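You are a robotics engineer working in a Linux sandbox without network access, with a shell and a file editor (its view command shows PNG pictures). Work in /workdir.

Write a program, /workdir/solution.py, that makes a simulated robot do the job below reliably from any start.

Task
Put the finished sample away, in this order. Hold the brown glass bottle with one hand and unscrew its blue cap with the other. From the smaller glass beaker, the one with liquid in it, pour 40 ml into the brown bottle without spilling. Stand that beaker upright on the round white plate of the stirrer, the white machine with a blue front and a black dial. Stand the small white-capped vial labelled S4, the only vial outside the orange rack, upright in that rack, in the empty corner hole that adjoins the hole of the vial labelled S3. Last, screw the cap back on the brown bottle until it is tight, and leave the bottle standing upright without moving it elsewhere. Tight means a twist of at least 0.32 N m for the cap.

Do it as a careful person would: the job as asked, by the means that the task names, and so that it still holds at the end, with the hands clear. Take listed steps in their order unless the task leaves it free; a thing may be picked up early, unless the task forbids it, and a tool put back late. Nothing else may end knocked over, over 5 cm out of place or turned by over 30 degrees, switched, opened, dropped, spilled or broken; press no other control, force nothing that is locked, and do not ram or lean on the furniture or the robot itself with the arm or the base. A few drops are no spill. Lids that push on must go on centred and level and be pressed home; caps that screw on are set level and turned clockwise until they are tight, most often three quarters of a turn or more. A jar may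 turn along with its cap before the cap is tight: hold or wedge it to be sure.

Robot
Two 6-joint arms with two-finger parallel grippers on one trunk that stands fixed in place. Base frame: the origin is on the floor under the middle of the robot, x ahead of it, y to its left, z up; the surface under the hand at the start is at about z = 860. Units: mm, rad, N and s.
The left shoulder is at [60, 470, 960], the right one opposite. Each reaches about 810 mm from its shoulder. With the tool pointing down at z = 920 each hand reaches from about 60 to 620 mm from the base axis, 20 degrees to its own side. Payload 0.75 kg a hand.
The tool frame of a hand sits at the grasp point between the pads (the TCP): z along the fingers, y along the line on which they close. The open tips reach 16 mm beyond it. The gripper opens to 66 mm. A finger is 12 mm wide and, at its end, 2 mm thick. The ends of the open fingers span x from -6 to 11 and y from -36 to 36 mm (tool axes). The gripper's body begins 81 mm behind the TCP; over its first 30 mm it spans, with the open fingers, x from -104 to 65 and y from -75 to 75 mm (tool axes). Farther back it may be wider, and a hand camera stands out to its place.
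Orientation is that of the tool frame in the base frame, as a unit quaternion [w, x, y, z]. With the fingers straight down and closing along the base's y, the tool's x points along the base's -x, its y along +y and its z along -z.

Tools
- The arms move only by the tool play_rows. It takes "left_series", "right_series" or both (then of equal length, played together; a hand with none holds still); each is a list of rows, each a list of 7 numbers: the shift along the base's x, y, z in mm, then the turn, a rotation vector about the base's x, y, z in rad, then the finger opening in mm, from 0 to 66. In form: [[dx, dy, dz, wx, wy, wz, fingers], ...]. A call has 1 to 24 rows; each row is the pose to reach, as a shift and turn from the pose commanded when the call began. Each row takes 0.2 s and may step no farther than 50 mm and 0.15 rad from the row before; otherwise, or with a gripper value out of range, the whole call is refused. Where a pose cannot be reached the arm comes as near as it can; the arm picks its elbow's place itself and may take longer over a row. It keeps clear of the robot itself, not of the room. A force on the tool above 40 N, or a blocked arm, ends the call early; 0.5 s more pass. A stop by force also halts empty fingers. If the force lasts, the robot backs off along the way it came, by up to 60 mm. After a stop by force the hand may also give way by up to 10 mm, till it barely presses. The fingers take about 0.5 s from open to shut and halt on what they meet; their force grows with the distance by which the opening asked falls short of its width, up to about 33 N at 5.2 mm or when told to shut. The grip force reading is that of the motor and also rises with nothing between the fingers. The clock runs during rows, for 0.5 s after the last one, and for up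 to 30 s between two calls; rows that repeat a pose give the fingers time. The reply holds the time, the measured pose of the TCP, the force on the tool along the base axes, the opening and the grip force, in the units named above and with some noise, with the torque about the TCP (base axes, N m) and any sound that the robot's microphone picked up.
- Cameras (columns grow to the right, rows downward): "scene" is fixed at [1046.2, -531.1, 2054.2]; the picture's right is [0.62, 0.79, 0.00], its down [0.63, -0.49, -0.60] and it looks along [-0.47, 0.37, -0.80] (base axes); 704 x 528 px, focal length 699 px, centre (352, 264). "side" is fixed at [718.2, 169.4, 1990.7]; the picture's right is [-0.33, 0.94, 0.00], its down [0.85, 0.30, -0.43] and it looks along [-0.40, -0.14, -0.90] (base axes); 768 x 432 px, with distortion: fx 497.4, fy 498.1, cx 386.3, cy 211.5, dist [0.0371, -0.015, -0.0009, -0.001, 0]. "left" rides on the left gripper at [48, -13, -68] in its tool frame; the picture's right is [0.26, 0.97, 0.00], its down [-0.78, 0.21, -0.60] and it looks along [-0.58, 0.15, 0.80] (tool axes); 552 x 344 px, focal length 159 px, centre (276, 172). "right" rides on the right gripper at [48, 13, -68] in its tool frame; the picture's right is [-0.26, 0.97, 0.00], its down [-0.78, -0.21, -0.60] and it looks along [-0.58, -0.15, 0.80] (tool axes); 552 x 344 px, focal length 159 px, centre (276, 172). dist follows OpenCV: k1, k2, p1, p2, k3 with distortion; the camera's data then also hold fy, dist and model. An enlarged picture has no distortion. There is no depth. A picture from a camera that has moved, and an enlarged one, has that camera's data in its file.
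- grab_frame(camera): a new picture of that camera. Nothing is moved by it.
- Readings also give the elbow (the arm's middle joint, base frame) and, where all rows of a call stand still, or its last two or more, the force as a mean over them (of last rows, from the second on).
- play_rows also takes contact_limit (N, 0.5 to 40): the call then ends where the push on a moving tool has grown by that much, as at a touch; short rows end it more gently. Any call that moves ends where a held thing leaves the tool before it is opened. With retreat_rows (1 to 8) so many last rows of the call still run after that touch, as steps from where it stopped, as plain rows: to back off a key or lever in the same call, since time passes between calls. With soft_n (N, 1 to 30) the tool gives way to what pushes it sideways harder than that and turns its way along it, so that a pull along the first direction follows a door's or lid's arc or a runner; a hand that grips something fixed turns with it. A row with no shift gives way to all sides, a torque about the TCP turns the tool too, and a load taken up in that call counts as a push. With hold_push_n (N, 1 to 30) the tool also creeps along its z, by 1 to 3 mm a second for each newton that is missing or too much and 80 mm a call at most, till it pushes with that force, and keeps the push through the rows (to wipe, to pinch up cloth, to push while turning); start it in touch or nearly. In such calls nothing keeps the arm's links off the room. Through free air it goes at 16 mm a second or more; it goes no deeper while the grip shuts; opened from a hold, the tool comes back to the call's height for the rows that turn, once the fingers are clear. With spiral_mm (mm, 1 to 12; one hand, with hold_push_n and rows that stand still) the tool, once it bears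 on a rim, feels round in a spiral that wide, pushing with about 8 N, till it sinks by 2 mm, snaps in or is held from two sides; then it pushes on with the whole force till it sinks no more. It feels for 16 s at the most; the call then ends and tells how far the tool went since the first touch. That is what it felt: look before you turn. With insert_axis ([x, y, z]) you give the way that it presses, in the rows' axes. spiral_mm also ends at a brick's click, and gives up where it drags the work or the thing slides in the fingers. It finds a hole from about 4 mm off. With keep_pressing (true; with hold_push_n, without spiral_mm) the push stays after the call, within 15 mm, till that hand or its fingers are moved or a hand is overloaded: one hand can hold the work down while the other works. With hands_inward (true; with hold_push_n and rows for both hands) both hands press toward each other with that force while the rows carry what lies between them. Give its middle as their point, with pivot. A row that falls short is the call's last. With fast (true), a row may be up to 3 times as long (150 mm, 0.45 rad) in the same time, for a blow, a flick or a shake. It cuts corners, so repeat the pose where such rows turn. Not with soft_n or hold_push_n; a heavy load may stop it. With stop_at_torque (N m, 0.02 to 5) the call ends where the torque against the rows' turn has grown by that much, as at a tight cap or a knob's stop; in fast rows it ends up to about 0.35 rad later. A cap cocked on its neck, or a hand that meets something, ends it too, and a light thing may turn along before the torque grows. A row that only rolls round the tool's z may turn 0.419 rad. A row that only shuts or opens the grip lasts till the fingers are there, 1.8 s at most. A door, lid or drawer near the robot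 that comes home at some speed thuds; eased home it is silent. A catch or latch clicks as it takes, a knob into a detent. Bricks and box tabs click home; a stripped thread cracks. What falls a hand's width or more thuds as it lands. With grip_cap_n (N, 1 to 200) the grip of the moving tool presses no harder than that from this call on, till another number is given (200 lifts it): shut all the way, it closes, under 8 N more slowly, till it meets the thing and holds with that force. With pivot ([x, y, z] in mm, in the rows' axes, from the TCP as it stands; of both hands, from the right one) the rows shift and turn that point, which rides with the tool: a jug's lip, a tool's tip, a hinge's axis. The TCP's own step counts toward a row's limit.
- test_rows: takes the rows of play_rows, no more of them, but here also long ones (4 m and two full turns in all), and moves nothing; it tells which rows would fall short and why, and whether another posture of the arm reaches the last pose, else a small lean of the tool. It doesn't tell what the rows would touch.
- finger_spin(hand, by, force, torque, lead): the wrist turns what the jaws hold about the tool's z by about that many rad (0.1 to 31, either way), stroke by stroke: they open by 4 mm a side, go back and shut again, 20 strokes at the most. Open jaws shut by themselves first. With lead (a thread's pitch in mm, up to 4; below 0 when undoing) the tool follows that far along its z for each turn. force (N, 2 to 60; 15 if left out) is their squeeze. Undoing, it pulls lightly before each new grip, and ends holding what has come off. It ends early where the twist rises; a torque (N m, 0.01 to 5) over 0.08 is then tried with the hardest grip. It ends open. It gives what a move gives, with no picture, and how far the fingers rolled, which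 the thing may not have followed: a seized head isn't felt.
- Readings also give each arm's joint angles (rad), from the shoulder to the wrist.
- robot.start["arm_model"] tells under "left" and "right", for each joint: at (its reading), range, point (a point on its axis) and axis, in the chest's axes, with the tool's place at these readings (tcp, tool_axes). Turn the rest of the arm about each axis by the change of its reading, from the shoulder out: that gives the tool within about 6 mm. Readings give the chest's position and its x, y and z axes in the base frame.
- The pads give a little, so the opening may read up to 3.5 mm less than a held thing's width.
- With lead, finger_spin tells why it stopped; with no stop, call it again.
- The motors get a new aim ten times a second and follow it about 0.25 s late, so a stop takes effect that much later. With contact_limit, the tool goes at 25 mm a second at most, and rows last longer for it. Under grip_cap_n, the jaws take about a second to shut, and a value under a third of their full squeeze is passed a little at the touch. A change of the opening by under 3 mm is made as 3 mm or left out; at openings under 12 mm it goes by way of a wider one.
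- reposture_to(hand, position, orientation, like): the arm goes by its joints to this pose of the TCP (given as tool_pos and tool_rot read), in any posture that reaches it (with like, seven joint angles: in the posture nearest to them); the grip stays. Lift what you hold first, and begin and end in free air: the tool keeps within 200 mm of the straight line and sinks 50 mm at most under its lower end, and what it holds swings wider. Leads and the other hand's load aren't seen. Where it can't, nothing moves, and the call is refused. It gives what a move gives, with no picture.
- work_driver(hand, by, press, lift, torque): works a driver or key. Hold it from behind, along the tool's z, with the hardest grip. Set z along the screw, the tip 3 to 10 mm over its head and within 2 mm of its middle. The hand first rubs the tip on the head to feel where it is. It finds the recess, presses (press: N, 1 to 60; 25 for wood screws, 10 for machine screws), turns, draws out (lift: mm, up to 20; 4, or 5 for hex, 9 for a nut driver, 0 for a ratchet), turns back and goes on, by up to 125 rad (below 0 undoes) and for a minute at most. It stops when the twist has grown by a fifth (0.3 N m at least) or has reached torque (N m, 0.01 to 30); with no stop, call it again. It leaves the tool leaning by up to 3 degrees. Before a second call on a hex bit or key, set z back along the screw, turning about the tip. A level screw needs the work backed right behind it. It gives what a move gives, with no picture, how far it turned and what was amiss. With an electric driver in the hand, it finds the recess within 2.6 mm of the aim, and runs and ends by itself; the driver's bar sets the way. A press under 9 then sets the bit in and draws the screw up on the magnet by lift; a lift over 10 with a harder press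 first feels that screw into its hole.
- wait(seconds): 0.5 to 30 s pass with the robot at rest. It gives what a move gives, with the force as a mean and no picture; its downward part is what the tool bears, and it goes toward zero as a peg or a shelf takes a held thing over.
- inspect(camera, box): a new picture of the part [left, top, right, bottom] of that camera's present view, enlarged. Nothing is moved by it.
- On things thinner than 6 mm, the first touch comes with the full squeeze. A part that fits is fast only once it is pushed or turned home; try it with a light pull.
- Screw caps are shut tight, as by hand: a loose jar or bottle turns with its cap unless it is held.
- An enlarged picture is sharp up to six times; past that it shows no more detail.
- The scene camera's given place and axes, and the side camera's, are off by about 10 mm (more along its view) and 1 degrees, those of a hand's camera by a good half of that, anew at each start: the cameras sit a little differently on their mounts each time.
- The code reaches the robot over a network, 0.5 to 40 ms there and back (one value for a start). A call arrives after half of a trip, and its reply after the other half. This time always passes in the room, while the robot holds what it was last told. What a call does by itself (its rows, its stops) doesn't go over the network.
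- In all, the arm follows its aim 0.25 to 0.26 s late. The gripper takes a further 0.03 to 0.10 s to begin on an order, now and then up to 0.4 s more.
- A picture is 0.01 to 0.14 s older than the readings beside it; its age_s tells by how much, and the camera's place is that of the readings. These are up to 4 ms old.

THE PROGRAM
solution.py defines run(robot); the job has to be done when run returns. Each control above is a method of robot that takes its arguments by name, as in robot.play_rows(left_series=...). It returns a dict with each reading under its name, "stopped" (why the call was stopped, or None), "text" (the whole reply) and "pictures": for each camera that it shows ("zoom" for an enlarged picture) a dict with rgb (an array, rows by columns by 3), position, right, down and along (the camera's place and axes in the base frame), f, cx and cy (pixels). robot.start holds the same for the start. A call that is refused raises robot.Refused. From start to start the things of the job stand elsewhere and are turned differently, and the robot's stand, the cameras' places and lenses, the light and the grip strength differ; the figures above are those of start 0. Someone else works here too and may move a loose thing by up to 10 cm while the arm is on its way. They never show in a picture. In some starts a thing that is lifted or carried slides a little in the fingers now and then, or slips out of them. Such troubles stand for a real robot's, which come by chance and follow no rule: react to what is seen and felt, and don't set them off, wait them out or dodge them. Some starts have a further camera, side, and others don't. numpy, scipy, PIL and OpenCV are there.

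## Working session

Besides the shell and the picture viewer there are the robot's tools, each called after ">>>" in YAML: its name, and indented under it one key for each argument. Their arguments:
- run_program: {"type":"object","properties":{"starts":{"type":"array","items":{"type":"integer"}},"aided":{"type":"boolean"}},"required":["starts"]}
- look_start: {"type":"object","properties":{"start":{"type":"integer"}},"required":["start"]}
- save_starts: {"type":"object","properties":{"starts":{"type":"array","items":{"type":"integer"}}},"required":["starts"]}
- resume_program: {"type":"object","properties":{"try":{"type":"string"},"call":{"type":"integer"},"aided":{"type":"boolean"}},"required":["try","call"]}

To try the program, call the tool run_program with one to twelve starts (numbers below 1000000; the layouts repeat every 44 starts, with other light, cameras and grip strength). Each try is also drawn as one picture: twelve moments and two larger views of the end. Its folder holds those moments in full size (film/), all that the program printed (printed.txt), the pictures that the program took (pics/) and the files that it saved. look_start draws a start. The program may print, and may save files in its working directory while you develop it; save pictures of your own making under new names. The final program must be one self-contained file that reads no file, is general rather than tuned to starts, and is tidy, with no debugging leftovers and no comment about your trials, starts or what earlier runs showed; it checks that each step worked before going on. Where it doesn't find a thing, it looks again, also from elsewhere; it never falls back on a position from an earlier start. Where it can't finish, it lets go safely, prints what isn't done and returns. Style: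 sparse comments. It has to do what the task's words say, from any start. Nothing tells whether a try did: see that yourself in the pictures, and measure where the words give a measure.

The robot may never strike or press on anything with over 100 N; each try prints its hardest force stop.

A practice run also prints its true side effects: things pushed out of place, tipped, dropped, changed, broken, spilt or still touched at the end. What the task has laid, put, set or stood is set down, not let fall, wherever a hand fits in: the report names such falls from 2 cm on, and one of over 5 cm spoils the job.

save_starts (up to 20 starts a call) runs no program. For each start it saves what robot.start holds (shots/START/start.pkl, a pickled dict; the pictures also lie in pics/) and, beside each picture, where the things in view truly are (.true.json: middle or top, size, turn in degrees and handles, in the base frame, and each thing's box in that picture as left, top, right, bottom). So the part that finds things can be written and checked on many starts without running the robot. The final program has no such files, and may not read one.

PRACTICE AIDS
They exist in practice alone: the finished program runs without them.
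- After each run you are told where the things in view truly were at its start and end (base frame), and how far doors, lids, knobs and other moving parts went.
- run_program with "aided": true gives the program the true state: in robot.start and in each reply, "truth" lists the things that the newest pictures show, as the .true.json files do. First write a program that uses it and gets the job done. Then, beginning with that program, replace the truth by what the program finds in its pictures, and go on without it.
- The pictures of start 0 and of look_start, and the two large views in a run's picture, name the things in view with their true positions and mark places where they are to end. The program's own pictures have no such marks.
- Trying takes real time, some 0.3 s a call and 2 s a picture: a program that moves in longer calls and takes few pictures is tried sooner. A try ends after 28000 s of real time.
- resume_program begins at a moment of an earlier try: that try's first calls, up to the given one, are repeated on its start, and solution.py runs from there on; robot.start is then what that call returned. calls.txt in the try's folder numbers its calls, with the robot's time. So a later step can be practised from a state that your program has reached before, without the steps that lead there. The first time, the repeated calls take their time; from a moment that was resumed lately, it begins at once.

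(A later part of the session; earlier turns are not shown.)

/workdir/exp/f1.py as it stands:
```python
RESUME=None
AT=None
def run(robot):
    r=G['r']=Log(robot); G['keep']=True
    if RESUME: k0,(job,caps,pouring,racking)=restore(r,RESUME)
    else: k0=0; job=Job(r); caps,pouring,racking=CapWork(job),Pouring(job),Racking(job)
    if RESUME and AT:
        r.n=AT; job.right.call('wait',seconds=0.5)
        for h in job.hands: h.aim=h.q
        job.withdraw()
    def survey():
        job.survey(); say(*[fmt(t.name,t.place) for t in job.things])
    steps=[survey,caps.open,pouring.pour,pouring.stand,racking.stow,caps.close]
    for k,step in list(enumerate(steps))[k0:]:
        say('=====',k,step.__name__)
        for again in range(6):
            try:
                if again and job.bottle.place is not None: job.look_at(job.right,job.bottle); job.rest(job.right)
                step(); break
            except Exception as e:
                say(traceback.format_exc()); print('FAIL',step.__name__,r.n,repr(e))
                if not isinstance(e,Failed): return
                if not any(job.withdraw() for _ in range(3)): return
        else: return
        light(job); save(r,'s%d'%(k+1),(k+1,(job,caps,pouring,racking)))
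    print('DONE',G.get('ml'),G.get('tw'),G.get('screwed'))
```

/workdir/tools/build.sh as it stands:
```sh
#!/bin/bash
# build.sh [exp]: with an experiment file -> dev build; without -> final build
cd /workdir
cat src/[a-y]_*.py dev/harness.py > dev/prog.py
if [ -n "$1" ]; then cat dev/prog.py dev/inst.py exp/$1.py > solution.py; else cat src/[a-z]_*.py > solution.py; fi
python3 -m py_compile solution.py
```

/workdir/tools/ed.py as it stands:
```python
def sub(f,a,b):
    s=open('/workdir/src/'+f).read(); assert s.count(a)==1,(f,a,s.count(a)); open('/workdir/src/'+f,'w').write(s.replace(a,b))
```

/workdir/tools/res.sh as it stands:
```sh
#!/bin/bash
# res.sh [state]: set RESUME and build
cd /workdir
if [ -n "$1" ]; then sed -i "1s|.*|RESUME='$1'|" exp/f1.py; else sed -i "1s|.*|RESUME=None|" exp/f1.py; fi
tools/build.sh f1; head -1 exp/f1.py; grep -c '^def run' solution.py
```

```bash
cd /workdir && cat src/c_fit.py src/d_things.py
```

```text
def tones(rgb, floor=15):
    """Colours on a scale on which a step of 1 is about one percent."""
    return 100 * np.log(rgb.astype(np.float32) + floor)


def brightness(rgb):
    return tones(rgb).mean(2)


def darkness(rgb):
    return -brightness(rgb)


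def blueness(rgb):
    return 1.5 * tones(rgb, 80) @ np.float32([-1, 0, 1])


def orangeness(rgb):
    return tones(rgb) @ np.float32([1.3, 0, -1])


def wetness(rgb):
    return tones(rgb) @ np.float32([-2.3, 0.9, 0.9])


def streaks(rgb):
    """The direction of the slope of brightness, as a vector at twice its angle."""
    grey = cv2.GaussianBlur(brightness(rgb), (0, 0), 0.6)
    x, y = cv2.Sobel(grey, -1, 1, 0) / 8, cv2.Sobel(grey, -1, 0, 1) / 8
    a, b, power = (cv2.GaussianBlur(image, (0, 0), 1.0) for image in (x * x - y * y, 2 * x * y, x * x + y * y))
    return np.dstack([a, b]) / (power + 4)[..., None]


def ring(radius, z, n=72):
    a = np.arange(n) * 2 * np.pi / n
    return np.c_[radius * np.cos(a), radius * np.sin(a), np.full(n, float(z))]


def rectangle(middle, size, z, n=12):
    s, o = (np.arange(n) + 1) / (n + 1) - 0.5, np.full(n, 0.5)
    return np.c_[middle[0] + size[0] * np.r_[s, o, -s, -o], middle[1] + size[1] * np.r_[-o, s, o, -s], np.full(4 * n, float(z))]


class Edge:
    """A contour of a thing: a step down in a signal from inside to outside, or a line of some width."""

    def __init__(self, points, signal, contrast, width=0.0, hull=False, either=False, keep=None):
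        self.cloud, self.signal, self.contrast = np.vstack(points), signal, contrast
        self.width, self.hull, self.either, self.keep = width, hull, either, keep

    def points(self, project):
        if not self.hull:
            return self.cloud
        uv = project(self.cloud)
        hull = cv2.convexHull(uv.astype(np.float32), returnPoints=False).ravel()
        hull = np.r_[hull, hull[0]]
        way = np.r_[0, np.cumsum(np.linalg.norm(np.diff(uv[hull], axis=0), axis=1))]
        stops = np.linspace(0, way[-1], 90, endpoint=False)
        return np.column_stack([np.interp(stops, way, self.cloud[hull, k]) for k in range(3)])

    def strength(self, inner, on, outer):
        if not self.width:
            return np.abs(inner - outer) if self.either else inner - outer
        ridge = on - 0.7 * np.maximum(inner, outer) - 0.3 * np.minimum(inner, outer)
        return np.maximum(ridge, 0.7 * np.minimum(inner, outer) + 0.3 * np.maximum(inner, outer) - on) if self.either else ridge

    def seek(self, view, place, reach):
        """Where the contour lies in a view, up to reach mm off: points, pixels, normals per mm, count of points in view."""
        points = self.points(lambda cloud: view.project(place(cloud)))
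        uv = view.project(place(points))
        scale = view.f / max(view.depth(place(points)).mean(), 20)
        soft = max(1.0, 0.35 * scale * self.width if self.width else 0.1 * scale * reach)
        along = np.roll(uv, -1, 0) - np.roll(uv, 1, 0)
        out = along[:, ::-1] * [1, -1] / np.maximum(np.linalg.norm(along, axis=1, keepdims=True), 1e-6)
        out *= np.sign(((uv - uv.mean(0)) * out).sum())
        n = int(2 * (reach * scale + 6 * soft))
        steps = np.arange(-n, n + 1) / 2
        spots = uv[:, None] + steps[:, None] * out[:, None]
        values = sum(view.sample(view.signal(self.signal), spots + k * along[:, None] / 8) for k in (-1, 0, 1)) / 3
        values = cv2.GaussianBlur(values, (2 * int(6 * soft) + 1, 1), 2 * soft, borderType=cv2.BORDER_REPLICATE)
        gap = int(round((5 if self.width else 3) * soft))
        score = self.strength(np.roll(values, gap, 1), values, np.roll(values, -gap, 1))
        peak = (score >= np.roll(score, 1, 1)) & (score >= np.roll(score, -1, 1)) & (np.abs(steps) <= reach * scale + 0.5)
        merit = np.tanh(score / (4 * self.contrast)) * (1 - 0.5 * (steps / (reach * scale + 1)) ** 2)
        k = np.where(peak, merit, -2).argmax(1)
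        a, b, c = (score[np.arange(len(k)), k + d] for d in (-1, 0, 1))
        shown = view.inside(uv, 3) & (True if self.keep is None else self.keep(points))
        good = shown & peak.any(1) & (b > self.contrast)
        offset = steps[k] + 0.25 * (a - c) / np.minimum(a + c - 2 * b, -1e-6)
        return points[good], (uv + offset[:, None] * out)[good], out[good] / scale, shown.sum()

    def alignment(self, view, axes, feet):
        """For each foot, how well the contour runs along the picture's lines. One seen edge-on counts less."""
        points = self.points(lambda cloud: view.project(feet.mean(0) + cloud @ axes.T))
        uv = view.project(feet[:, None] + points @ axes.T)
        x, y = (np.roll(uv, -1, 1) - np.roll(uv, 1, 1)).transpose(2, 0, 1)
        a, b = view.sample(view.signal(streaks), uv).transpose(2, 0, 1)
        length = np.hypot(x, y) + 1e-6
        along = (a * (y * y - x * x) - 2 * b * x * y) / length ** 2 * view.inside(uv, 1)
        width = np.abs((uv[..., 0] * y - uv[..., 1] * x).sum(1)) / length.sum(1)
        return along[:, slice(None) if self.keep is None else self.keep(points)].mean(1) * np.minimum(1, 0.6 + width / 20)


STANDING = (10, 10, 1, 1e-5, 1e-5, 1e-5)


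def tamed(misses):
    return 0.5 * np.sign(misses) * np.sqrt(np.log1p(misses ** 2))


def fit(views, edges, p, R=np.eye(3), spread=STANDING, reaches=(6, 3, 1.5)):
    """Fit a thing's pose to its edges; gives its place, its axes and the share of the edges found in each view."""
    p0, spread, x = np.array(p, float), np.array(spread, float), np.zeros(6)

    def placed(y, points):
        return p0 + y[:3] + points @ (turn(y[3:]) @ R).T

    def misses(y):
        return [((views[i].project(placed(y, points)) - uv) * out).sum(1) for i, points, uv, out, _ in found]

    for reach in reaches:
        found = [(i, *edge.seek(view, lambda points: placed(x, points), reach)) for i, view in enumerate(views) for edge in edges]
        x = least_squares(lambda y: np.r_[tamed(np.concatenate(misses(y)) * 4 / reach), y / spread], x,
                          x_scale=spread, max_nfev=25).x
    share = np.zeros((2, len(views)))
    for m, (i, *_, n) in zip(misses(x), found):
        share[:, i] += (np.abs(m) < 0.5 * reaches[-1]).sum(), n
    return p0 + x[:3], turn(x[3:]) @ R, share[0] / np.maximum(share[1], 30)


class Plane:
    """A level grid on which pictures are laid to search them for things of known height."""

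    def __init__(self, low, high, step=1.5):
        self.step = step
        self.xy = np.dstack(np.meshgrid(np.arange(low[0], high[0], step), np.arange(low[1], high[1], step), indexing='ij'))

    def lay(self, view, signal, height):
        """A view's signal on the grid at this height, and where it is in view and sharp."""
        points = np.dstack([self.xy, np.full(self.xy.shape[:2], BENCH + height)])
        uv = view.project(points)
        blur = ((points - view.p) ** 2).sum(2) / max(view.p[2] - BENCH - height, 1) / view.f
        return view.sample(view.signal(signal), uv), view.inside(uv, 1) & (view.depth(points) > 10) & (blur < 6)

    def circles(self, view, radius, height, signal, contrast, line=False):
        """For each place, the share of a circle round it that shows in the view."""
        flat, valid = self.lay(view, signal, height)
        flat = cv2.GaussianBlur(flat, (0, 0), 0.7)
        edge = Edge([ring(radius, height)], signal, contrast, width=line)

        def moved(image, d):
            shift = np.float32([[1, 0, -d[1] / self.step], [0, 1, -d[0] / self.step]])
            return cv2.warpAffine(image, shift, image.shape[::-1], borderMode=cv2.BORDER_REPLICATE)

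        total = np.zeros_like(flat)
        for out in ring(1, 0, 20):
            across = np.cross(UP, out)
            smooth = (moved(flat, 2 * across) + moved(flat, -2 * across)) / 2
            gap = out * (3 if line else 2)
            strength = edge.strength(moved(smooth, -gap), smooth, moved(smooth, gap))
            total += moved(np.clip(strength / contrast, -0.5, 1) * valid, radius * out) / 20
        return total

    def peaks(self, score, count=3, gap=30):
        """The best places and their scores."""
        score, found = score.copy(), []
        for _ in range(count):
            best = np.unravel_index(score.argmax(), score.shape)
            found.append((at(self.xy[best], 0), float(score[best])))
            score[np.linalg.norm(self.xy - self.xy[best], axis=2) < gap] = -1
        return found

    def search(self, views, circles, count=3):
        """The places at which most views show these circles."""
        shares = np.sort([sum(self.circles(view, *circle) for circle in circles) for view in views], axis=0)
        return self.peaks(shares[-max(2, len(views) // 4):].mean(0), count)


def least_gap(beyond):
    """Of points that lie so far beyond each face of a solid, the least signed distance from it."""
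    return float((np.linalg.norm(np.maximum(beyond, 0), axis=1) + np.minimum(beyond.max(1), 0)).min())


class Thing:
    """Something that stands on the bench: its outline as (radius, height) steps, its looks and its place."""

    name, outline, circles, edges = '', [], [], []
    spread = (10, 10, 2, 1e-5, 1e-5, 1e-5)
    likely, certain = 0.45, 0.4
    sway = 1e-5

    def __init__(self, place=None):
        self.place, self.axes = place, np.eye(3)

    def middle(self):
        return self.place + self.outline[-1][1] / 2 * UP

    def size(self):
        return float(np.hypot(self.outline[0][0], self.outline[-1][1] / 2)) + 10

    def gap(self, points):
        """Distance from the nearest of these points, below zero for one inside."""
        d = points - self.place
        spots = np.c_[np.hypot(d[:, 0], d[:, 1]), d[:, 2]]
        return min(least_gap(spots - corner) for corner in self.outline)

    def search(self, plane, views, taken=()):
        """Look for it all over a plane."""
        for place, score in plane.search(views, self.circles, 8):
            if score > self.likely and all(other.gap(place[None]) > 0 for other in taken):
                self.place = place
                return True
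        return False

    def confirm(self, view, height=0.0):
        """Measure its place in a close picture, if it stands where it was thought to."""
        place, axes, share = fit([view], self.edges, at(self.place, height), self.axes, self.spread, (8, 4, 2, 1.3))
        if share[0] < self.certain or abs(place[2] - BENCH - height) > 10:
            return False
        self.place, self.axes = place, axes
        return True

    def follow(self, view, axes, foot):
        """Its axes and foot between the fingers, from a view in the tool's frame and what they last were."""
        seen, turned, share = fit([view], self.edges, foot, axes, (4, 0.7, 4, 1e-5, self.sway, 1e-5), (8, 4, 2, 1.3))
        return (turned, seen) if share[0] > 0.8 * self.certain else (axes, foot)


def cap_edge(foot, keep=None):
    return Edge([ring(23.7, foot), ring(23.7, foot + 25), ring(23.1, foot + 26)], blueness, 15, hull=True, keep=keep)


def neck_edge(radius):
    return Edge([ring(radius, 113), ring(radius, 136)], darkness, 12, hull=True, keep=lambda p: p[:, 2] > 117)


def brought_to(height, view, middle, radius):
    """The middle of a level ring that is known to lie at this height, from where its near side was seen."""
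    near = radius * level(bearing(view.p - middle))
    ray = middle + near - view.p
    return view.p + ray * (BENCH + height - view.p[2]) / ray[2] - near


class Cap(Thing):
    name, outline = 'blue cap', [(23.5, 26)]
    circles, edges = [(23, 26, blueness, 25)], [cap_edge(0)]
    sway = 0.1
    SEATED, LOOSE = 116.0, 120.0

    @staticmethod
    def from_below(view, foot):
        """Foot and tilt of a cap that is about at this foot, seen from under its rim."""
        near = level(bearing(view.p - foot))
        edges = [cap_edge(0, lambda p: p[:, 2] > 2), Edge([ring(23.5, 0, 90)], darkness, 8, keep=lambda p: p @ near > 12)]
        fits = [fit([view], edges, foot + up * UP, spread=(3, 3, 5, 0.03, 0.03, 1e-5), reaches=(6, 3, 1.5, 1.0)) for up in (-6, 0, 6)]
        foot, axes, share = max(fits, key=lambda found: found[2][0])
        if share[0] < 0.4:
            raise Failed('the cap does not show over the bottle')
        return foot, np.arccos(min(axes[2, 2], 1))


class Bottle(Thing):
    name = 'brown bottle'
    MOUTH = 136.0
    BODY = [Edge([ring(35, 3), ring(35, 88), ring(17.5, 113)], darkness, 15, hull=True, keep=lambda p: p[:, 2] < 110)]
    NECK = [neck_edge(17.5)]
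    likely = 0.8

    def __init__(self):
        super().__init__()
        self.wear_cap(True)

    def wear_cap(self, capped):
        self.capped = capped
        self.outline = [(35, 92), (28, 106), (23.5, 146) if capped else (18.5, self.MOUTH)]
        self.edges = self.BODY + ([cap_edge(Cap.SEATED)] if capped else self.NECK)
        self.circles = [(35, 88, darkness, 30), (23, 142, blueness, 25) if capped else (35, 2, darkness, 30)]

    @classmethod
    def from_below(cls, view, place):
        """The middle of the mouth, seen from close under it. So near, the neck shows its full width."""
        ahead = level(bearing(place - view.p))
        fits = [fit([view], [neck_edge(18.4)], place + s * ahead, spread=(4, 4, 3, 1e-5, 1e-5, 1e-5), reaches=(6, 3, 1.5, 1.0))
                for s in (-7, 0, 7)]
        place, _, share = max(fits, key=lambda found: found[2][0])
        if share[0] < 0.4:
            raise Failed("the bottle's neck does not show")
        return brought_to(cls.MOUTH, view, place + cls.MOUTH * UP, 18.5)

    def confirm(self, view, height=0.0):
        """Also notes, by the colour of its top, whether it wears the cap."""
        capped, top = self.capped, view.project(self.place + ring(8, 130, 12))
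        if view.inside(top).all():
            self.wear_cap(np.median(view.sample(view.signal(blueness), top[None])) > 25)
        found = super().confirm(view, height)
        if not found:
            self.wear_cap(capped)
        return found


class Beaker(Thing):
    name, outline = 'small beaker', [(28, 71)]
    RIM, BORE, HEIGHT, FLOOR = 26.2, 24.5, 70.0, 1.5
    ML_PER_MM = np.pi * BORE ** 2 / 1000
    circles = [(26, 70, darkness, 6, True)]
    edges = [Edge([ring(RIM, HEIGHT)], darkness, 6, width=1.3),
             Edge([ring(24.6, 0.3), ring(25.7, 2), ring(25.7, 66)], darkness, 4, width=0.8, hull=True, keep=lambda p: p[:, 2] < 60)]
    likely, certain = 0.38, 0.35

    def follow(self, view, axes, foot):
        """Clear glass has faint edges, so every way of sliding is tried: turn, drop, depth, side shift, side lean."""
        def seat(x):
            swing = turn(np.radians([x[4], x[0], 0]))
            up = swing @ axes[:, 2]
            return swing @ axes, swing @ foot - np.outer(x[1], up) + np.outer(x[2], np.cross([0, 1, 0], up)) + [0, x[3], 0]

        def misfit(x):
            aligned = np.mean([edge.alignment(view, *seat(x)) for edge in self.edges], axis=0)
            return 4e-5 * x[0] ** 2 + 0.0012 * x[2] ** 2 + 0.004 * (x[3] ** 2 + x[4] ** 2) - aligned

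        def refined(x):
            return minimize(lambda y: misfit(y)[0], x, method='Nelder-Mead',
                            options=dict(initial_simplex=np.vstack([x, x + np.eye(5)]), xatol=0.1, fatol=1e-3))

        drops, depths = np.mgrid[-9:42, -9:10].reshape(2, -1)
        turns = np.arange(-46, 19, 2)
        misfits = np.array([misfit([a, drops, depths, 0, 0]) for a in turns])
        i, j = np.unravel_index(misfits.argmin(), misfits.shape)
        best = refined(np.array([turns[i], drops[j], depths[j], 0, 0], float))
        unmoved = min(misfit([0, *np.mgrid[-2.5:3:0.5, -3:3.5:0.5].reshape(2, -1), y, 0]).min() for y in (-1, -0.5, 0, 0.5, 1))
        if best.fun > min(-0.25, unmoved - 0.065):
            return axes, foot
        turned, feet = seat(best.x)
        return turned, feet[0]

    def content(self, view):
        """Millilitres by the liquid's surface, or None if it does not show."""
        levels = np.arange(3, 62, 0.25)
        uv = view.project(self.place + ring(self.BORE, 0, 90) + levels[:, None, None] * UP)
        out = (np.roll(uv, -1, 1) - np.roll(uv, 1, 1))[..., ::-1] * [1, -1]
        out *= np.sign(((uv - uv.mean(1, keepdims=True)) * out).sum((1, 2), keepdims=True))
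        out *= 0.8 * view.f / view.depth(self.middle()) / np.linalg.norm(out, axis=2, keepdims=True)
        wet = cv2.GaussianBlur(view.signal(wetness), (0, 0), 1.0)
        score = np.tanh((view.sample(wet, uv - out) - view.sample(wet, uv + out)) / 15).mean(1)
        best = score.argmax()
        if score[best] < 0.3:
            return None
        weight = np.maximum(score - 0.6 * score[best], 0) * (np.abs(levels - levels[best]) < 3)
        return float(weight @ levels / weight.sum() - self.FLOOR) * self.ML_PER_MM

    def spout(self, view):
        """Bearing of the spout in a picture from above."""
        bearings, span = np.radians(np.arange(0, 360, 5.0)), np.radians(np.linspace(-12, 12, 9))
        dark = cv2.GaussianBlur(view.signal(darkness), (0, 0), 0.3 * view.f / view.depth(self.place + self.HEIGHT * UP))
        a = bearings[:, None] + span

        def shade(r):
            return view.sample(dark, view.project(self.place + np.dstack([r * np.cos(a), r * np.sin(a), 0 * a + self.HEIGHT])))

        def line(r):
            return np.tanh((shade(r) - (shade(r - 2.2) + shade(r + 2.2)) / 2) / 25).mean(1)

        return bearings[np.argmax(line(self.RIM + 3 - 7.8 * np.abs(span)) - line(self.RIM))]

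    @classmethod
    def tilt_for(cls, content):
        """The tilt at which this much stays in the beaker."""
        x = (np.arange(200) / 100 - 0.995) * cls.BORE
        tilts = np.radians(np.arange(88, 5, -0.25))[:, None]
        depth = np.maximum(cls.HEIGHT - cls.FLOOR - (cls.BORE - x) * np.tan(tilts) + 1.3 / np.cos(tilts), 0)
        return float(np.interp(content, depth @ np.sqrt(cls.BORE ** 2 - x ** 2) * cls.BORE / 50000, tilts[:, 0]))


class LargeBeaker(Thing):
    """It only has to be kept clear of."""

    name, outline = 'large beaker', [(42, 96)]
    circles = [(34.8, 94, darkness, 6, True)]
    likely = 0.42


class Vial(Thing):
    name, outline = 'vial S4', [(15, 60)]
    circles = [(14.7, 60, brightness, 8)]
    edges = [Edge([ring(14.7, 60)], brightness, 5, either=True)]
    likely, certain = 0.65, 0.6


class Plate(Thing):
    TOP = 70.0
    name, outline = "stirrer's plate", [(100, TOP)]
    circles = [(67, TOP, brightness, 6)]
    edges = [Edge([ring(67.2, TOP - 6.5), ring(67.2, TOP)], brightness, 3, hull=True, either=True)]


class Rack(Thing):
    """Its x points to the back, away from the robot."""

    name, outline = 'orange rack', [(83, 65)]
    HOLES = [(x, y) for x in (-21, 21) for y in (-42, 0, 42)]
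    TOP, FLOOR = 26.0, 4.0
    edges = [Edge([rectangle((0, 0), (94, 136), TOP, 30)], orangeness, 20)] + [
        Edge([rectangle(hole, (32, 32), 26, 6)], darkness, 6) for hole in HOLES]
    spread = (10, 10, 2, 1e-5, 1e-5, 0.1)
    likely, certain = 0.3, 0.25

    def hole(self, xy):
        return self.place + self.axes @ [*xy, self.FLOOR]

    def gap(self, points):
        vials = [Vial(self.hole(hole)).gap(points) for hole in self.HOLES]
        return min(least_gap(np.abs((points - self.place) @ self.axes) - [47, 68, self.TOP]), *vials)

    def search(self, plane, views, taken=()):
        """Look for an orange rectangle of its size."""
        votes, count = 0, 0
        for view in views:
            flat, valid = plane.lay(view, orangeness, 22)
            if valid.any():
                orange = (flat > np.median(flat[valid]) + 70) & valid
                votes += cv2.morphologyEx(orange.astype(np.uint8), cv2.MORPH_CLOSE, np.ones((31, 31))) * valid
                count += valid.astype(int)
        share = (votes / np.maximum(count, 3)).astype(np.float32)
        s = np.arange(-66, 67) * plane.step
        found = []
        for heading in np.radians(np.arange(-88, 90, 4)):
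            x, y = np.abs(np.dstack(np.meshgrid(s, s, indexing='ij')) @ rot_z(heading)[:2, :2]).transpose(2, 0, 1)
            inside = (x < 47) & (y < 68)
            around = (x < 62) & (y < 83) & ~inside
            score = cv2.filter2D(share, -1, (inside / inside.sum() - around / around.sum()).astype(np.float32))
            found.append((*plane.peaks(score, 1)[0], heading))
        place, score, heading = max(found, key=lambda entry: entry[1])
        if score > self.likely:
            self.place, self.axes = place, rot_z(heading)
        return score > self.likely


def label_scores(view, foot):
    """How well the label of a vial reads as S1, S2 and S3."""
    a, z = np.meshgrid(bearing(view.p - foot) + np.arange(-20, 20, 0.25) / 14, np.arange(49, 25, -0.25))
    flat = view.sample(view.signal(darkness), view.project(foot + np.dstack([14 * np.cos(a), 14 * np.sin(a), z])))

    def ink(image):
        return cv2.GaussianBlur(image, (0, 0), 1.5) - cv2.GaussianBlur(image, (0, 0), 6)

    scores = []
    for digit in '123':
        best = -1
        for scale in (0.9, 1.0, 1.1):
            text = np.zeros((120, 160), np.uint8)
            cv2.putText(text, 'S', (12, 100), cv2.FONT_HERSHEY_SIMPLEX, 3.7, 255, 9)
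            cv2.putText(text, digit, (86, 100), cv2.FONT_HERSHEY_SIMPLEX, 2.6, 255, 9)
            text = cv2.resize(text, None, fx=scale / 2, fy=0.5, interpolation=cv2.INTER_AREA).astype(np.float32)
            best = max(best, cv2.matchTemplate(ink(flat), ink(text), cv2.TM_CCOEFF_NORMED).max())
        scores.append(float(best))
    return scores
```

```bash
cd /workdir && cat src/b_survey.py; cat dev/harness.py
```

```text
class Bench:
    """Map of the bench top from the scene camera; hand pictures matched to it calibrate cameras and arms."""

    AREA = (240.0, 720.0, -620.0, 480.0)
    SCENE_SPREAD = [8, 8, 12, 0.015, 0.015, 0.015]
    JOINT_SPREAD = [0.02, 0.015, 0.015, 0.06, 0.05, 0.06]
    SAG_SPREAD = [0.004, 0.004, 0.006]
    # x, y towards the arm's side, height, swerve, pitch, roll
    TOUR = [(340, 330, 270, 0.0, 1.95, 0.0), (330, 190, 250, 0.2, 1.65, 1.3), (380, 150, 250, -0.2, 1.5, -1.4),
            (400, 60, 250, 0.0, 0.6, -2.6), (420, 0, 250, 0.3, 0.2, -1.9), (400, 100, 240, 0.0, 1.1, 0.0),
            (420, 20, 250, -0.3, 0.4, 1.9), (400, -100, 250, 0.15, 0.7, 2.9), (470, 80, 240, 0.15, 0.85, 2.9),
            (380, 250, 250, 0.2, 0.9, 2.6), (330, 420, 230, 0.1, 1.1, 2.8)]

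    def __init__(self, robot, arms):
        self.robot, self.arms = robot, arms
        self.given = View(robot.start['pictures']['scene'])
        self.error = np.zeros(6)
        self.sightings = []
        x0, x1, y0, y1 = self.AREA
        x, y = np.meshgrid(np.arange(x0, x1), np.arange(y0, y1), indexing='ij')
        self.grid = np.dstack([x, y, np.full_like(x, BENCH)])
        self.pixels = self.given.project(self.grid)

    def scene(self):
        return self.given.shifted(self.error)

    def zoom(self, target, radius):
        """An enlarged picture from the scene camera."""
        scene = self.scene()
        h, w = scene.rgb.shape[:2]
        box = box_round((target - scene.p) @ scene.R, radius, scene.f, scene.centre, w, h)
        return View(self.robot.inspect(camera='scene', box=box)['pictures']['zoom']).placed(scene.R, scene.p)

    def mosaic(self, scale=3):
        """The scene camera's view of the bench, put together from enlarged pictures."""
        view = self.scene()
        h, w = view.rgb.shape[:2]
        wanted = view.project(self.grid[30:400:20, 150:900:20].reshape(-1, 3))
        whole = self.robot.inspect(camera='scene', box=[0, 0, w, h])['pictures']['zoom']['rgb']
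        rgb = cv2.resize(whole, None, fx=scale, fy=scale, interpolation=cv2.INTER_CUBIC)
        view.f, view.centre = view.f * scale, view.centre * scale
        for i, j in np.ndindex(scale, scale):
            box = [i * w // scale, j * h // scale, -(-(i + 1) * w // scale), -(-(j + 1) * h // scale)]
            if np.all((wanted > box[:2]) & (wanted < box[2:]), axis=1).sum() < 8:
                continue
            tile = View(self.robot.inspect(camera='scene', box=box)['pictures']['zoom'])
            k = view.f / tile.f
            shift = view.centre - k * tile.centre + 0.5 * (k - 1)
            rgb = cv2.warpAffine(tile.rgb, np.array([[k, 0, shift[0]], [0, k, shift[1]]]), rgb.shape[1::-1],
                                 dst=rgb, borderMode=cv2.BORDER_TRANSPARENT)
        view.rgb = rgb
        return view

    def flatten(self, view):
        """Fine texture of the bench as seen from straight above at 1 mm a pixel, and where it is valid."""
        uv = view.project(self.grid)
        blur = ((self.grid - view.p) ** 2).sum(2) / (view.p[2] - BENCH) / view.f
        valid = view.inside(uv, 1) & (view.depth(self.grid) > 10) & (blur < 5)
        valid = cv2.erode(valid.astype(np.uint8), np.ones((9, 9), np.uint8))
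        grey = np.log(view.rgb.astype(np.float32).mean(2) + 8)
        flat = view.sample(cv2.GaussianBlur(grey, (0, 0), 0.5), uv)
        fine = cv2.GaussianBlur(flat, (0, 0), 1.2) - cv2.GaussianBlur(flat, (0, 0), 7)
        return np.clip(fine, -0.5, 0.3) * valid, valid

    def draw(self):
        self.overview = self.mosaic()
        self.map, valid = self.flatten(self.overview)
        grain = cv2.cornerMinEigenVal(cv2.GaussianBlur(self.map, (0, 0), 1), 15)
        grain *= cv2.erode(valid, np.ones((21, 21), np.uint8))
        peaks = (grain == cv2.dilate(grain, np.ones((17, 17), np.uint8))) & (grain > np.percentile(grain[valid > 0], 60))
        self.marks = np.argwhere(peaks)

    def match(self, view, half, reach, least):
        """Marks found again in a view: their numbers, pixels, weights (2 by 2) and scores."""
        flat, valid = self.flatten(view)
        pad = half + reach
        flat, drawn = np.pad(flat, pad), np.pad(self.map, pad)
        valid = cv2.dilate(valid, np.ones((reach, reach), np.uint8))
        found = []
        for n, (i, j) in enumerate(self.marks):
            if not valid[i, j]:
                continue
            patch = drawn[i + reach:i + pad + half + 1, j + reach:j + pad + half + 1]
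            s = cv2.matchTemplate(flat[i:i + 2 * pad + 1, j:j + 2 * pad + 1], patch, cv2.TM_CCOEFF_NORMED)
            a, b = np.unravel_index(s.argmax(), s.shape)
            if s[a, b] < least or min(a, b) < 1 or max(a, b) >= 2 * reach:
                continue
            s = s[a - 1:a + 2, b - 1:b + 2].astype(float)
            mixed = (s[2, 0] + s[0, 2] - s[0, 0] - s[2, 2]) / 4
            curve = np.array([[2 * s[1, 1] - s[0, 1] - s[2, 1], mixed], [mixed, 2 * s[1, 1] - s[1, 0] - s[1, 2]]])
            sharp, ways = np.linalg.eigh(curve)
            if sharp[0] < 1e-4:
                continue
            fine = np.linalg.solve(curve, [(s[2, 1] - s[0, 1]) / 2, (s[1, 2] - s[1, 0]) / 2])
            if np.abs(fine).max() < 1.5:
                place = self.grid[i, j] + [a - reach + fine[0], b - reach + fine[1], 0]
                found.append((n, view.project(place), (ways * np.sqrt(sharp / sharp[1])).T, s[1, 1]))
        return [np.array(column) for column in zip(*found)] if len(found) >= 6 else None

    def register(self, arm, view, reach):
        """Match a hand picture to the map and keep what fits one camera pose."""
        x, rng = np.zeros(6), np.random.default_rng(0)
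        spread = np.array([20, 20, 20, 0.07, 0.07, 0.07])
        for half, far, least, noise in ((32, reach, 0.4, 4), (22, 10, 0.55, 1.5), (16, 4, 0.65, 0.5)):
            found = self.match(view.shifted(x), half, far, least)
            if found is None:
                return False
            which, uv, weight, score = found
            places = self.grid[tuple(self.marks[which].T)]

            def misses(y):
                return np.einsum('nij,nj->ni', weight, (view.shifted(y).hit(uv) - places)[:, :2]).ravel()

            if half == 32:
                now = misses(x)
                J = np.array([misses(0.01 * d) - now for d in np.diag(spread)]).T * 100
                guesses = []
                for _ in range(300):
                    k = 2 * rng.choice(len(which), 3, replace=False)
                    A = J[np.r_[k, k + 1]]
                    y = np.linalg.solve(A.T @ A + 5 * np.eye(6), -A.T @ now[np.r_[k, k + 1]])
                    guesses.append((score @ np.exp(-((now + J @ y).reshape(-1, 2) ** 2).sum(1) / 32), y))
                x = max(guesses, key=lambda guess: guess[0])[1] * spread
            x = least_squares(lambda y: np.r_[misses(y) / noise, y / spread], x, loss='cauchy', x_scale=spread).x
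        good = np.linalg.norm(misses(x).reshape(-1, 2), axis=1) < 1.2
        if good.sum() < max(8, 0.6 * len(good)):
            return False
        self.sightings.append((arm, view, self.pixels[tuple(self.marks[which[good]].T)], uv[good], weight[good]))
        return True

    def adjust(self):
        """Fit the scene camera's and both arms' errors to all sightings; gives each sighting's misfit."""
        if not self.sightings:
            return []
        spread = np.concatenate([self.SCENE_SPREAD] + [np.r_[self.JOINT_SPREAD, a.camera_spread, self.SAG_SPREAD] for a in self.arms])
        prior = np.concatenate([np.zeros(6)] + [np.r_[np.zeros(6), a.camera_error, np.zeros(3)] for a in self.arms])
        part = {self.arms[0]: slice(6, 21), self.arms[1]: slice(21, 36)}

        def misses(x):
            scene = self.given.shifted(x[:6])
            return [np.einsum('nij,nj->ni', weight,
                              (view.placed(*arm.eye(view.q, x[part[arm]])).hit(uv) - scene.hit(pixels))[:, :2]).ravel()
                    for arm, view, pixels, uv, weight in self.sightings]

        x = np.r_[self.error, self.arms[0].error, self.arms[1].error]
        x = least_squares(lambda y: np.r_[softened(np.concatenate(misses(y)) / 1.2), (y - prior) / spread], x,
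                          x_scale=spread, max_nfev=8).x
        self.error = x[:6]
        scene = self.scene()
        self.grid = scene.hit(self.pixels)
        self.overview = self.overview.placed(scene.R, scene.p)
        for arm in self.arms:
            arm.error = x[part[arm]]
        return [float(np.sqrt(np.mean(m ** 2))) for m in misses(x)]

    def parking(self, arm):
        """Joint readings at which the arm is out of the way and hides least from the scene camera."""
        wanted, eye = self.grid[50:300:20, 200:800:20], self.scene().p
        places = [(abs(a), arm.solve(facing(a, 1.4), at(arm.base + 250 * level(a), 330)))
                  for a in np.sign(arm.base[1]) * np.arange(0, 1.8, 0.35)]
        return min(places, key=lambda place: arm.hides(eye, wanted, place[1]).mean() + 0.01 * place[0])[1]

    def tour(self, arm):
        """Joint readings from which a hand sees the bench from many sides."""
        side = np.sign(arm.base[1])
        stops = []
        for x, y, height, swerve, pitch, roll in self.TOUR:
            p = at((x, side * y), height)
            stops.append(arm.solve(facing(bearing(p - arm.base) + side * swerve, pitch, side * roll), p))
        return [q for q in stops if q is not None]

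    def calibrate(self, arm, views):
        """Find an arm's errors from its pictures."""
        sight_fingers(arm, views)
        for last_round in (False, True):
            for view in views:
                used = [s[1].q for s in self.sightings if s[0] is arm]
                if not any(q is view.q for q in used):
                    reach = 55 if len(used) < 3 else 12 if last_round else 25
                    if self.register(arm, view.placed(*arm.eye(view.q)), reach):
                        self.adjust()
            misfits = self.adjust()
            while max(misfits, default=0) > 1.5:
                del self.sightings[np.argmax(misfits)]
                misfits = self.adjust()
        return sum(s[0] is arm for s in self.sightings) >= 5


def softened(misses):
    return misses * np.sqrt(2 / (1 + np.sqrt(1 + misses ** 2)))


def sight_fingers(arm, views):
    """Find how the camera sits on the hand from the outline of the open fingers."""
    grey = np.percentile([view.rgb.mean(2) for view in views], 75, axis=0).astype(np.float32)
    grey = cv2.resize(grey, None, fx=3, fy=3, interpolation=cv2.INTER_CUBIC)
    dark = (grey < np.percentile(grey, [8, 65]).mean()).astype(np.uint8)
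    outside = cv2.distanceTransform(1 - dark, cv2.DIST_L2, 5) - cv2.distanceTransform(dark, cv2.DIST_L2, 5)
    outside = cv2.GaussianBlur(outside / 3, (0, 0), 3).astype(float)
    finger = np.vstack([np.linspace([2.1, 33, 15.5], [5.3, 33, 15.5], 3), np.linspace([-3.1, 33.6, 9.9], [-19.3, 38, -35], 9),
                        np.linspace([9.2, 37.7, 11.1], [14.7, 48.6, -15], 7)])
    outline, camera = np.vstack([finger, finger * [1, -1, 1]]), views[0].placed(*arm.mount)

    def misses(x):
        return map_coordinates(outside, (3 * camera.shifted(x).project(outline) - 0.5).T[::-1], order=1, mode='nearest')

    spread = np.array([6, 6, 6, 0.008, 0.008, 0.008])
    x = min((np.r_[3.0 * np.array(k) - 12, 0, 0, 0] for k in np.ndindex(9, 9, 9)), key=lambda x: np.abs(misses(x)).mean())
    x = least_squares(lambda y: np.r_[2 * misses(y), y / spread], x, x_scale=spread).x
    if misses(x).std() < 0.5:
        arm.error[6:12] = x
        arm.camera_error, arm.camera_spread = x, np.array([0.3, 0.3, 0.3, 0.003, 0.003, 0.003])


import pickle, os, time, sys
np.set_printoptions(precision=1,suppress=True,linewidth=200)
class Log:
    def __init__(s,robot):
        s.r=robot; s.start=robot.start; s.Refused=robot.Refused; s.n=0; s.last=robot.start; s.truth={}
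        s.add('start',{},robot.start)
    def add(s,n,kw,o):
        o2=dict(o); o2['pictures']={c:{k:v for k,v in p.items() if k!='rgb'} for c,p in o.get('pictures',{}).items()}
        for t in o.get('truth',[])[::-1]: s.truth[t['name']]=t
        s.vial=s.truth.get('sample vial')
        with open('log.pkl','ab') as f: pickle.dump(dict(call=n,kw=kw,out=o2,n=s.n),f)
    def __getattr__(s,n):
        if n.startswith('__'): raise AttributeError(n)
        def f(**kw):
            o=getattr(s.r,n)(**kw); s.n+=1; s.add(n,kw,o)
            if 'left_tool_pos' in o: s.last=o
            return o
        return f
class _P(pickle.Pickler):
    def persistent_id(s,o):
        if isinstance(o,Log): return 'robot'
        if isinstance(o,Edge):
            for k,e in enumerate(Bottle.BODY+Bottle.NECK):
                if o is e: return 'edg:%d'%k
        if isinstance(o,(type,type(save))) and o.__name__ in globals() and globals()[o.__name__] is o and o.__module__==__name__: return 'cls:'+o.__name__
class _U(pickle.Unpickler):
    def persistent_load(s,i): return s.robot if i=='robot' else (Bottle.BODY+Bottle.NECK)[int(i[4:])] if i[:3]=='edg' else globals()[i[4:]]
def save(r,name,obj):
    with open(name+'.st','wb') as f: _P(f).dump((r.n,obj))
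def restore(r,path):
    with open('/workdir/runs/'+path+'.st' if path[0]!='/' else path,'rb') as f:
        u=_U(f); u.robot=r; n,obj=u.load()
    if r is not None: r.n=n
    return obj
def keep(name,view):
    with open(name+'.vw','wb') as f: _P(f).dump((0,view))
def shot(name,view): cv2.imwrite(name+'.png',view.rgb[...,::-1]); keep(name,view)
def tr(r,*names):
    r.grab_frame(camera='scene')
    return ' '.join('%s %s y%d t%d'%(n[:6],[int(x) for x in r.truth[n]['centre']],r.truth[n]['yaw'],r.truth[n]['tilt']) for n in names)
def ft(a): return np.r_[a.reply[a.side+'_ft_force']],'T%+.2f'%a.reply[a.side+'_ft_torque'][2]
def extra(o): return [l for l in o['text'].split('\n') if not l.startswith(('left_','right_','chest','t:')) and 'joints allow' not in l]
```

```bash
cd /workdir && PYTHONPATH=tools python3 -c "
from ed import sub
sub('f_job.py','1)[3] < 25:','1)[3] < 35:')
" && tools/res.sh
```

```text
RESUME=None
1
```

>>> run_program:
  starts: [176,177,178,179,180,181,182,183,184,185,186,187]
  aided: true

```text
start 176: the program ran to its end; ended at 931 s after 568 calls; force stops 0; side effects: beaker tipped; spilled 17 ml or g; something was spilt; picture: runs/057_start176/film.png
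truly, at the start (base frame, mm): lab bottle middle [338.0, -192.0, 928.0], turned -178.0 degrees; small beaker middle [437.0, -277.0, 896.0], turned 143.0 degrees; stirrer plate top [700.0, -220.0, 930.0], turned -90.0 degrees; sample vial middle [400.0, 0.0, 888.0], turned -90.0 degrees; vial rack back third hole top [583.0, 34.0, 864.0], turned -87.0 degrees; cap middle [338.0, -192.0, 989.0], turned -178.0 degrees; fluorescence detector zero key middle [601.0, 541.0, 992.0], slid to -0.0 (shut 0.0, open 1.0); fluorescence detector read key middle [601.0, 541.0, 961.0], slid to -0.0 (shut 0.0, open 1.0); fluorescence detector ok key middle [600.0, 569.0, 953.0], slid to -0.0 (shut 0.0, open 1.0); vial cap middle [400.0, 0.0, 914.0], turned -90.0 degrees; medium beaker middle [535.0, -210.0, 907.0], turned -70.0 degrees; cell lid middle [694.0, 411.0, 1059.0], turned to -0.0 degrees (shut 0.0, open 120.0); bottle cap middle [650.0, -95.0, 1023.0], turned -90.0 degrees; glass syringe middle [537.0, 274.0, 865.0], turned 86.0 degrees; sponge middle [525.0, -350.0, 873.0]; stirrer dial middle [586.0, -259.0, 894.0], turned to 0.0 degrees (shut 0.0, open 180.0)
truly, at the end (base frame, mm): lab bottle middle [338.0, -191.0, 928.0], turned -177.0 degrees; small beaker middle [473.0, -269.0, 885.0], turned 133.0 degrees; stirrer plate top [700.0, -220.0, 930.0], turned -90.0 degrees; sample vial middle [400.0, 0.0, 888.0], turned -90.0 degrees; vial rack back third hole top [583.0, 34.0, 864.0], turned -87.0 degrees; cap middle [328.0, -460.0, 873.0], turned 165.0 degrees; measuring cylinder middle [540.0, -540.0, 985.0], turned -90.0 degrees; fluorescence detector zero key middle [601.0, 541.0, 992.0], slid to -0.0 (shut 0.0, open 1.0); fluorescence detector read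 key middle [601.0, 541.0, 961.0], slid to -0.0 (shut 0.0, open 1.0); sponge middle [525.0, -350.0, 873.0]; fluorescence detector ok key middle [600.0, 569.0, 953.0], slid to -0.0 (shut 0.0, open 1.0); mixer cup middle [630.0, -430.0, 951.0], slid to -0.0 (shut 0.0, open 4.0); cell lid middle [694.0, 411.0, 1059.0], turned to -0.0 degrees (shut 0.0, open 120.0); medium beaker middle [534.0, -211.0, 907.0], turned -70.0 degrees; glass syringe middle [537.0, 274.0, 865.0], turned 86.0 degrees; vortex mixer middle [630.0, -430.0, 899.0], turned -95.0 degrees
truly, parts that move: fluorescence detector zero key slides from 0 (shut) to 1 (open) mm: -0 at the start, -0 to -0 on the way, -0 at the end; fluorescence detector read key slides from 0 (shut) to 1 (open) mm: -0 at the start, -0 to -0 on the way, -0 at the end; fluorescence detector ok key slides from 0 (shut) to 1 (open) mm: -0 at the start, -0 to -0 on the way, -0 at the end; cell lid turns from 0 (shut) to 120 (open) degrees: -0 at the start, -0 to -0 on the way, -0 at the end; stirrer dial turns from 0 (shut) to 180 (open) degrees: 0 at the start, 0 to 0 on the way, 0 at the end; mixer cup slides from 0 (shut) to 4 (open) mm: -0 at the start, -0 to -0 on the way, -0 at the end; spare eject button slides from 0 (shut) to 2 (open) mm: -0 at the start, -0 to -0 on the way, -0 at the end; syringe plunger slides from 0 (shut) to 60 (open) mm: -0 at the start, -0 to -0 on the way, -0 at the end
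Poured 38.8 ml.
FAIL stand 287 Failed('the small beaker has slid in the fingers')
solution.py:699: RuntimeWarning: Mean of empty slice.
  return along[:, slice(None) if self.keep is None else self.keep(points)].mean(1) * np.minimum(1, 0.6 + width / 20)
  ret = um.true_divide(
FAIL stand 360 Failed('the small beaker is not to be found')
FAIL stand 411 Failed('the small beaker is not to be found')
FAIL stand 462 Failed('the small beaker is not to be found')
FAIL stand 513 Failed('the small beaker is not to be found')
FAIL stand 564 Failed('the small beaker is not to be found')

start 177: the program ran to its end; ended at 725 s after 424 calls; force stops 0; side effects: none; picture: runs/057_start177/film.png
truly, at the start (base frame, mm): lab bottle middle [392.0, -81.0, 928.0], turned 175.0 degrees; small beaker middle [436.0, -212.0, 896.0], turned -4.0 degrees; stirrer plate top [700.0, -120.0, 930.0], turned -90.0 degrees; sample vial middle [400.0, 100.0, 888.0], turned -90.0 degrees; vial rack back third hole top [583.0, 134.0, 864.0], turned -87.0 degrees; measuring cylinder middle [540.0, -440.0, 985.0], turned -90.0 degrees; jar lid middle [535.0, -620.0, 929.0], turned -100.0 degrees; weighing dish middle [538.0, -535.0, 871.0], turned -90.0 degrees; fluorescence detector zero key middle [601.0, 641.0, 992.0], slid to -0.0 (shut 0.0, open 1.0); salt jar middle [535.0, -620.0, 896.0], turned -100.0 degrees; glass syringe middle [537.0, 374.0, 865.0], turned 86.0 degrees; fluorescence detector read key middle [601.0, 641.0, 961.0], slid to -0.0 (shut 0.0, open 1.0); cell lid middle [694.0, 511.0, 1059.0], turned to -0.0 degrees (shut 0.0, open 120.0); bottle cap middle [560.0, -735.0, 983.0], turned -80.0 degrees; fluorescence detector ok key middle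 [600.0, 669.0, 953.0], slid to -0.0 (shut 0.0, open 1.0); syringe plunger middle [531.0, 296.0, 865.0], slid to -0.0 (shut 0.0, open 60.0)
truly, at the end (base frame, mm): lab bottle middle [387.0, -76.0, 928.0], turned 169.0 degrees; small beaker middle [697.0, -119.0, 966.0], turned -10.0 degrees; stirrer plate top [700.0, -120.0, 930.0], turned -90.0 degrees; sample vial middle [586.0, 132.0, 892.0], turned -75.0 degrees; vial rack back third hole top [583.0, 134.0, 864.0], turned -87.0 degrees; measuring cylinder middle [540.0, -440.0, 985.0], turned -90.0 degrees; jar lid middle [535.0, -620.0, 929.0], turned -100.0 degrees; glass syringe middle [537.0, 374.0, 865.0], turned 86.0 degrees; weighing dish middle [538.0, -535.0, 871.0], turned -90.0 degrees; mixer cup middle [630.0, -330.0, 951.0], slid to -0.0 (shut 0.0, open 4.0); syringe plunger middle [531.0, 296.0, 865.0], slid to -0.0 (shut 0.0, open 60.0); vial cap middle [537.0, 216.0, 918.0], turned -100.0 degrees; salt jar middle [535.0, -620.0, 896.0], turned -100.0 degrees; sponge middle [525.0, -250.0, 873.0]; cap middle [387.0, -76.0, 989.0], turned 109.0 degrees; fluorescence detector zero key middle [601.0, 641.0, 992.0], slid to -0.0 (shut 0.0, open 1.0)
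truly, parts that move: fluorescence detector zero key slides from 0 (shut) to 1 (open) mm: -0 at the start, -0 to -0 on the way, -0 at the end; fluorescence detector read key slides from 0 (shut) to 1 (open) mm: -0 at the start, -0 to -0 on the way, -0 at the end; cell lid turns from 0 (shut) to 120 (open) degrees: -0 at the start, -0 to -0 on the way, -0 at the end; fluorescence detector ok key slides from 0 (shut) to 1 (open) mm: -0 at the start, -0 to -0 on the way, -0 at the end; syringe plunger slides from 0 (shut) to 60 (open) mm: -0 at the start, -0 to -0 on the way, -0 at the end; mixer cup slides from 0 (shut) to 4 (open) mm: -0 at the start, -0 to -0 on the way, -0 at the end; stirrer dial turns from 0 (shut) to 180 (open) degrees: 0 at the start, 0 to 0 on the way, 0 at the end; spare eject button slides from 0 (shut) to 2 (open) mm: -0 at the start, -0 to -0 on the way, -0 at the end
Poured 39.5 ml.
DONE [55.6, 16.1] 0.81 7.8

start 178: the program ran to its end; ended at 772 s after 430 calls; force stops 0; side effects: none; picture: runs/057_start178/film.png
truly, at the start (base frame, mm): lab bottle middle [403.0, -85.0, 928.0], turned -23.0 degrees; small beaker middle [438.0, -301.0, 896.0], turned 95.0 degrees; stirrer plate top [700.0, -220.0, 930.0], turned -90.0 degrees; sample vial middle [400.0, 0.0, 888.0], turned -90.0 degrees; vial rack back third hole top [583.0, 34.0, 864.0], turned -87.0 degrees; cap middle [403.0, -85.0, 989.0], turned -23.0 degrees; fluorescence detector zero key middle [601.0, 541.0, 992.0], slid to -0.0 (shut 0.0, open 1.0); vial cap middle [400.0, 0.0, 914.0], turned -90.0 degrees; fluorescence detector read key middle [601.0, 541.0, 961.0], slid to -0.0 (shut 0.0, open 1.0); fluorescence detector ok key middle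 [600.0, 569.0, 953.0], slid to -0.0 (shut 0.0, open 1.0); cell lid middle [694.0, 411.0, 1059.0], turned to -0.0 degrees (shut 0.0, open 120.0); medium beaker middle [535.0, -210.0, 907.0], turned -70.0 degrees; glass syringe middle [537.0, 274.0, 865.0], turned 86.0 degrees; bottle cap middle [650.0, -95.0, 1023.0], turned -90.0 degrees; vial cap middle [541.0, 32.0, 918.0], turned -84.0 degrees; sealed reference cell middle [608.0, 289.0, 891.0], turned -94.0 degrees
truly, at the end (base frame, mm): lab bottle middle [400.0, -86.0, 928.0], turned -20.0 degrees; small beaker middle [701.0, -220.0, 966.0], turned 93.0 degrees; stirrer plate top [700.0, -220.0, 930.0], turned -90.0 degrees; sample vial middle [585.0, 32.0, 892.0], turned -76.0 degrees; vial rack back third hole top [583.0, 34.0, 864.0], turned -87.0 degrees; measuring cylinder middle [540.0, -540.0, 985.0], turned -90.0 degrees; fluorescence detector zero key middle [601.0, 541.0, 992.0], slid to -0.0 (shut 0.0, open 1.0); sponge middle [525.0, -350.0, 873.0]; fluorescence detector read key middle [601.0, 541.0, 961.0], slid to -0.0 (shut 0.0, open 1.0); mixer cup middle [630.0, -430.0, 951.0], slid to -0.0 (shut 0.0, open 4.0); fluorescence detector ok key middle [600.0, 569.0, 953.0], slid to -0.0 (shut 0.0, open 1.0); cap middle [400.0, -86.0, 989.0], turned -153.0 degrees; cell lid middle [694.0, 411.0, 1059.0], turned to -0.0 degrees (shut 0.0, open 120.0); medium beaker middle [535.0, -210.0, 907.0], turned -70.0 degrees; vortex mixer middle [630.0, -430.0, 899.0], turned -95.0 degrees; glass syringe middle [537.0, 274.0, 865.0], turned 86.0 degrees
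truly, parts that move: fluorescence detector zero key slides from 0 (shut) to 1 (open) mm: -0 at the start, -0 to -0 on the way, -0 at the end; fluorescence detector read key slides from 0 (shut) to 1 (open) mm: -0 at the start, -0 to -0 on the way, -0 at the end; fluorescence detector ok key slides from 0 (shut) to 1 (open) mm: -0 at the start, -0 to -0 on the way, -0 at the end; cell lid turns from 0 (shut) to 120 (open) degrees: -0 at the start, -0 to -0 on the way, -0 at the end; stirrer dial turns from 0 (shut) to 180 (open) degrees: 0 at the start, 0 to 0 on the way, 0 at the end; mixer cup slides from 0 (shut) to 4 (open) mm: -0 at the start, -0 to -0 on the way, -0 at the end; spare eject button slides from 0 (shut) to 2 (open) mm: -0 at the start, -0 to -0 on the way, -0 at the end; syringe plunger slides from 0 (shut) to 60 (open) mm: -0 at the start, -0 to -0 on the way, -0 at the end
FAIL pour 151 Failed('the bottle is no longer where it was')
Poured 40.1 ml.
DONE [56.5, 56.5, 16.4] 1.28 9.0

start 179: the program ran to its end; ended at 706 s after 412 calls; force stops 0; side effects: none; picture: runs/057_start179/film.png
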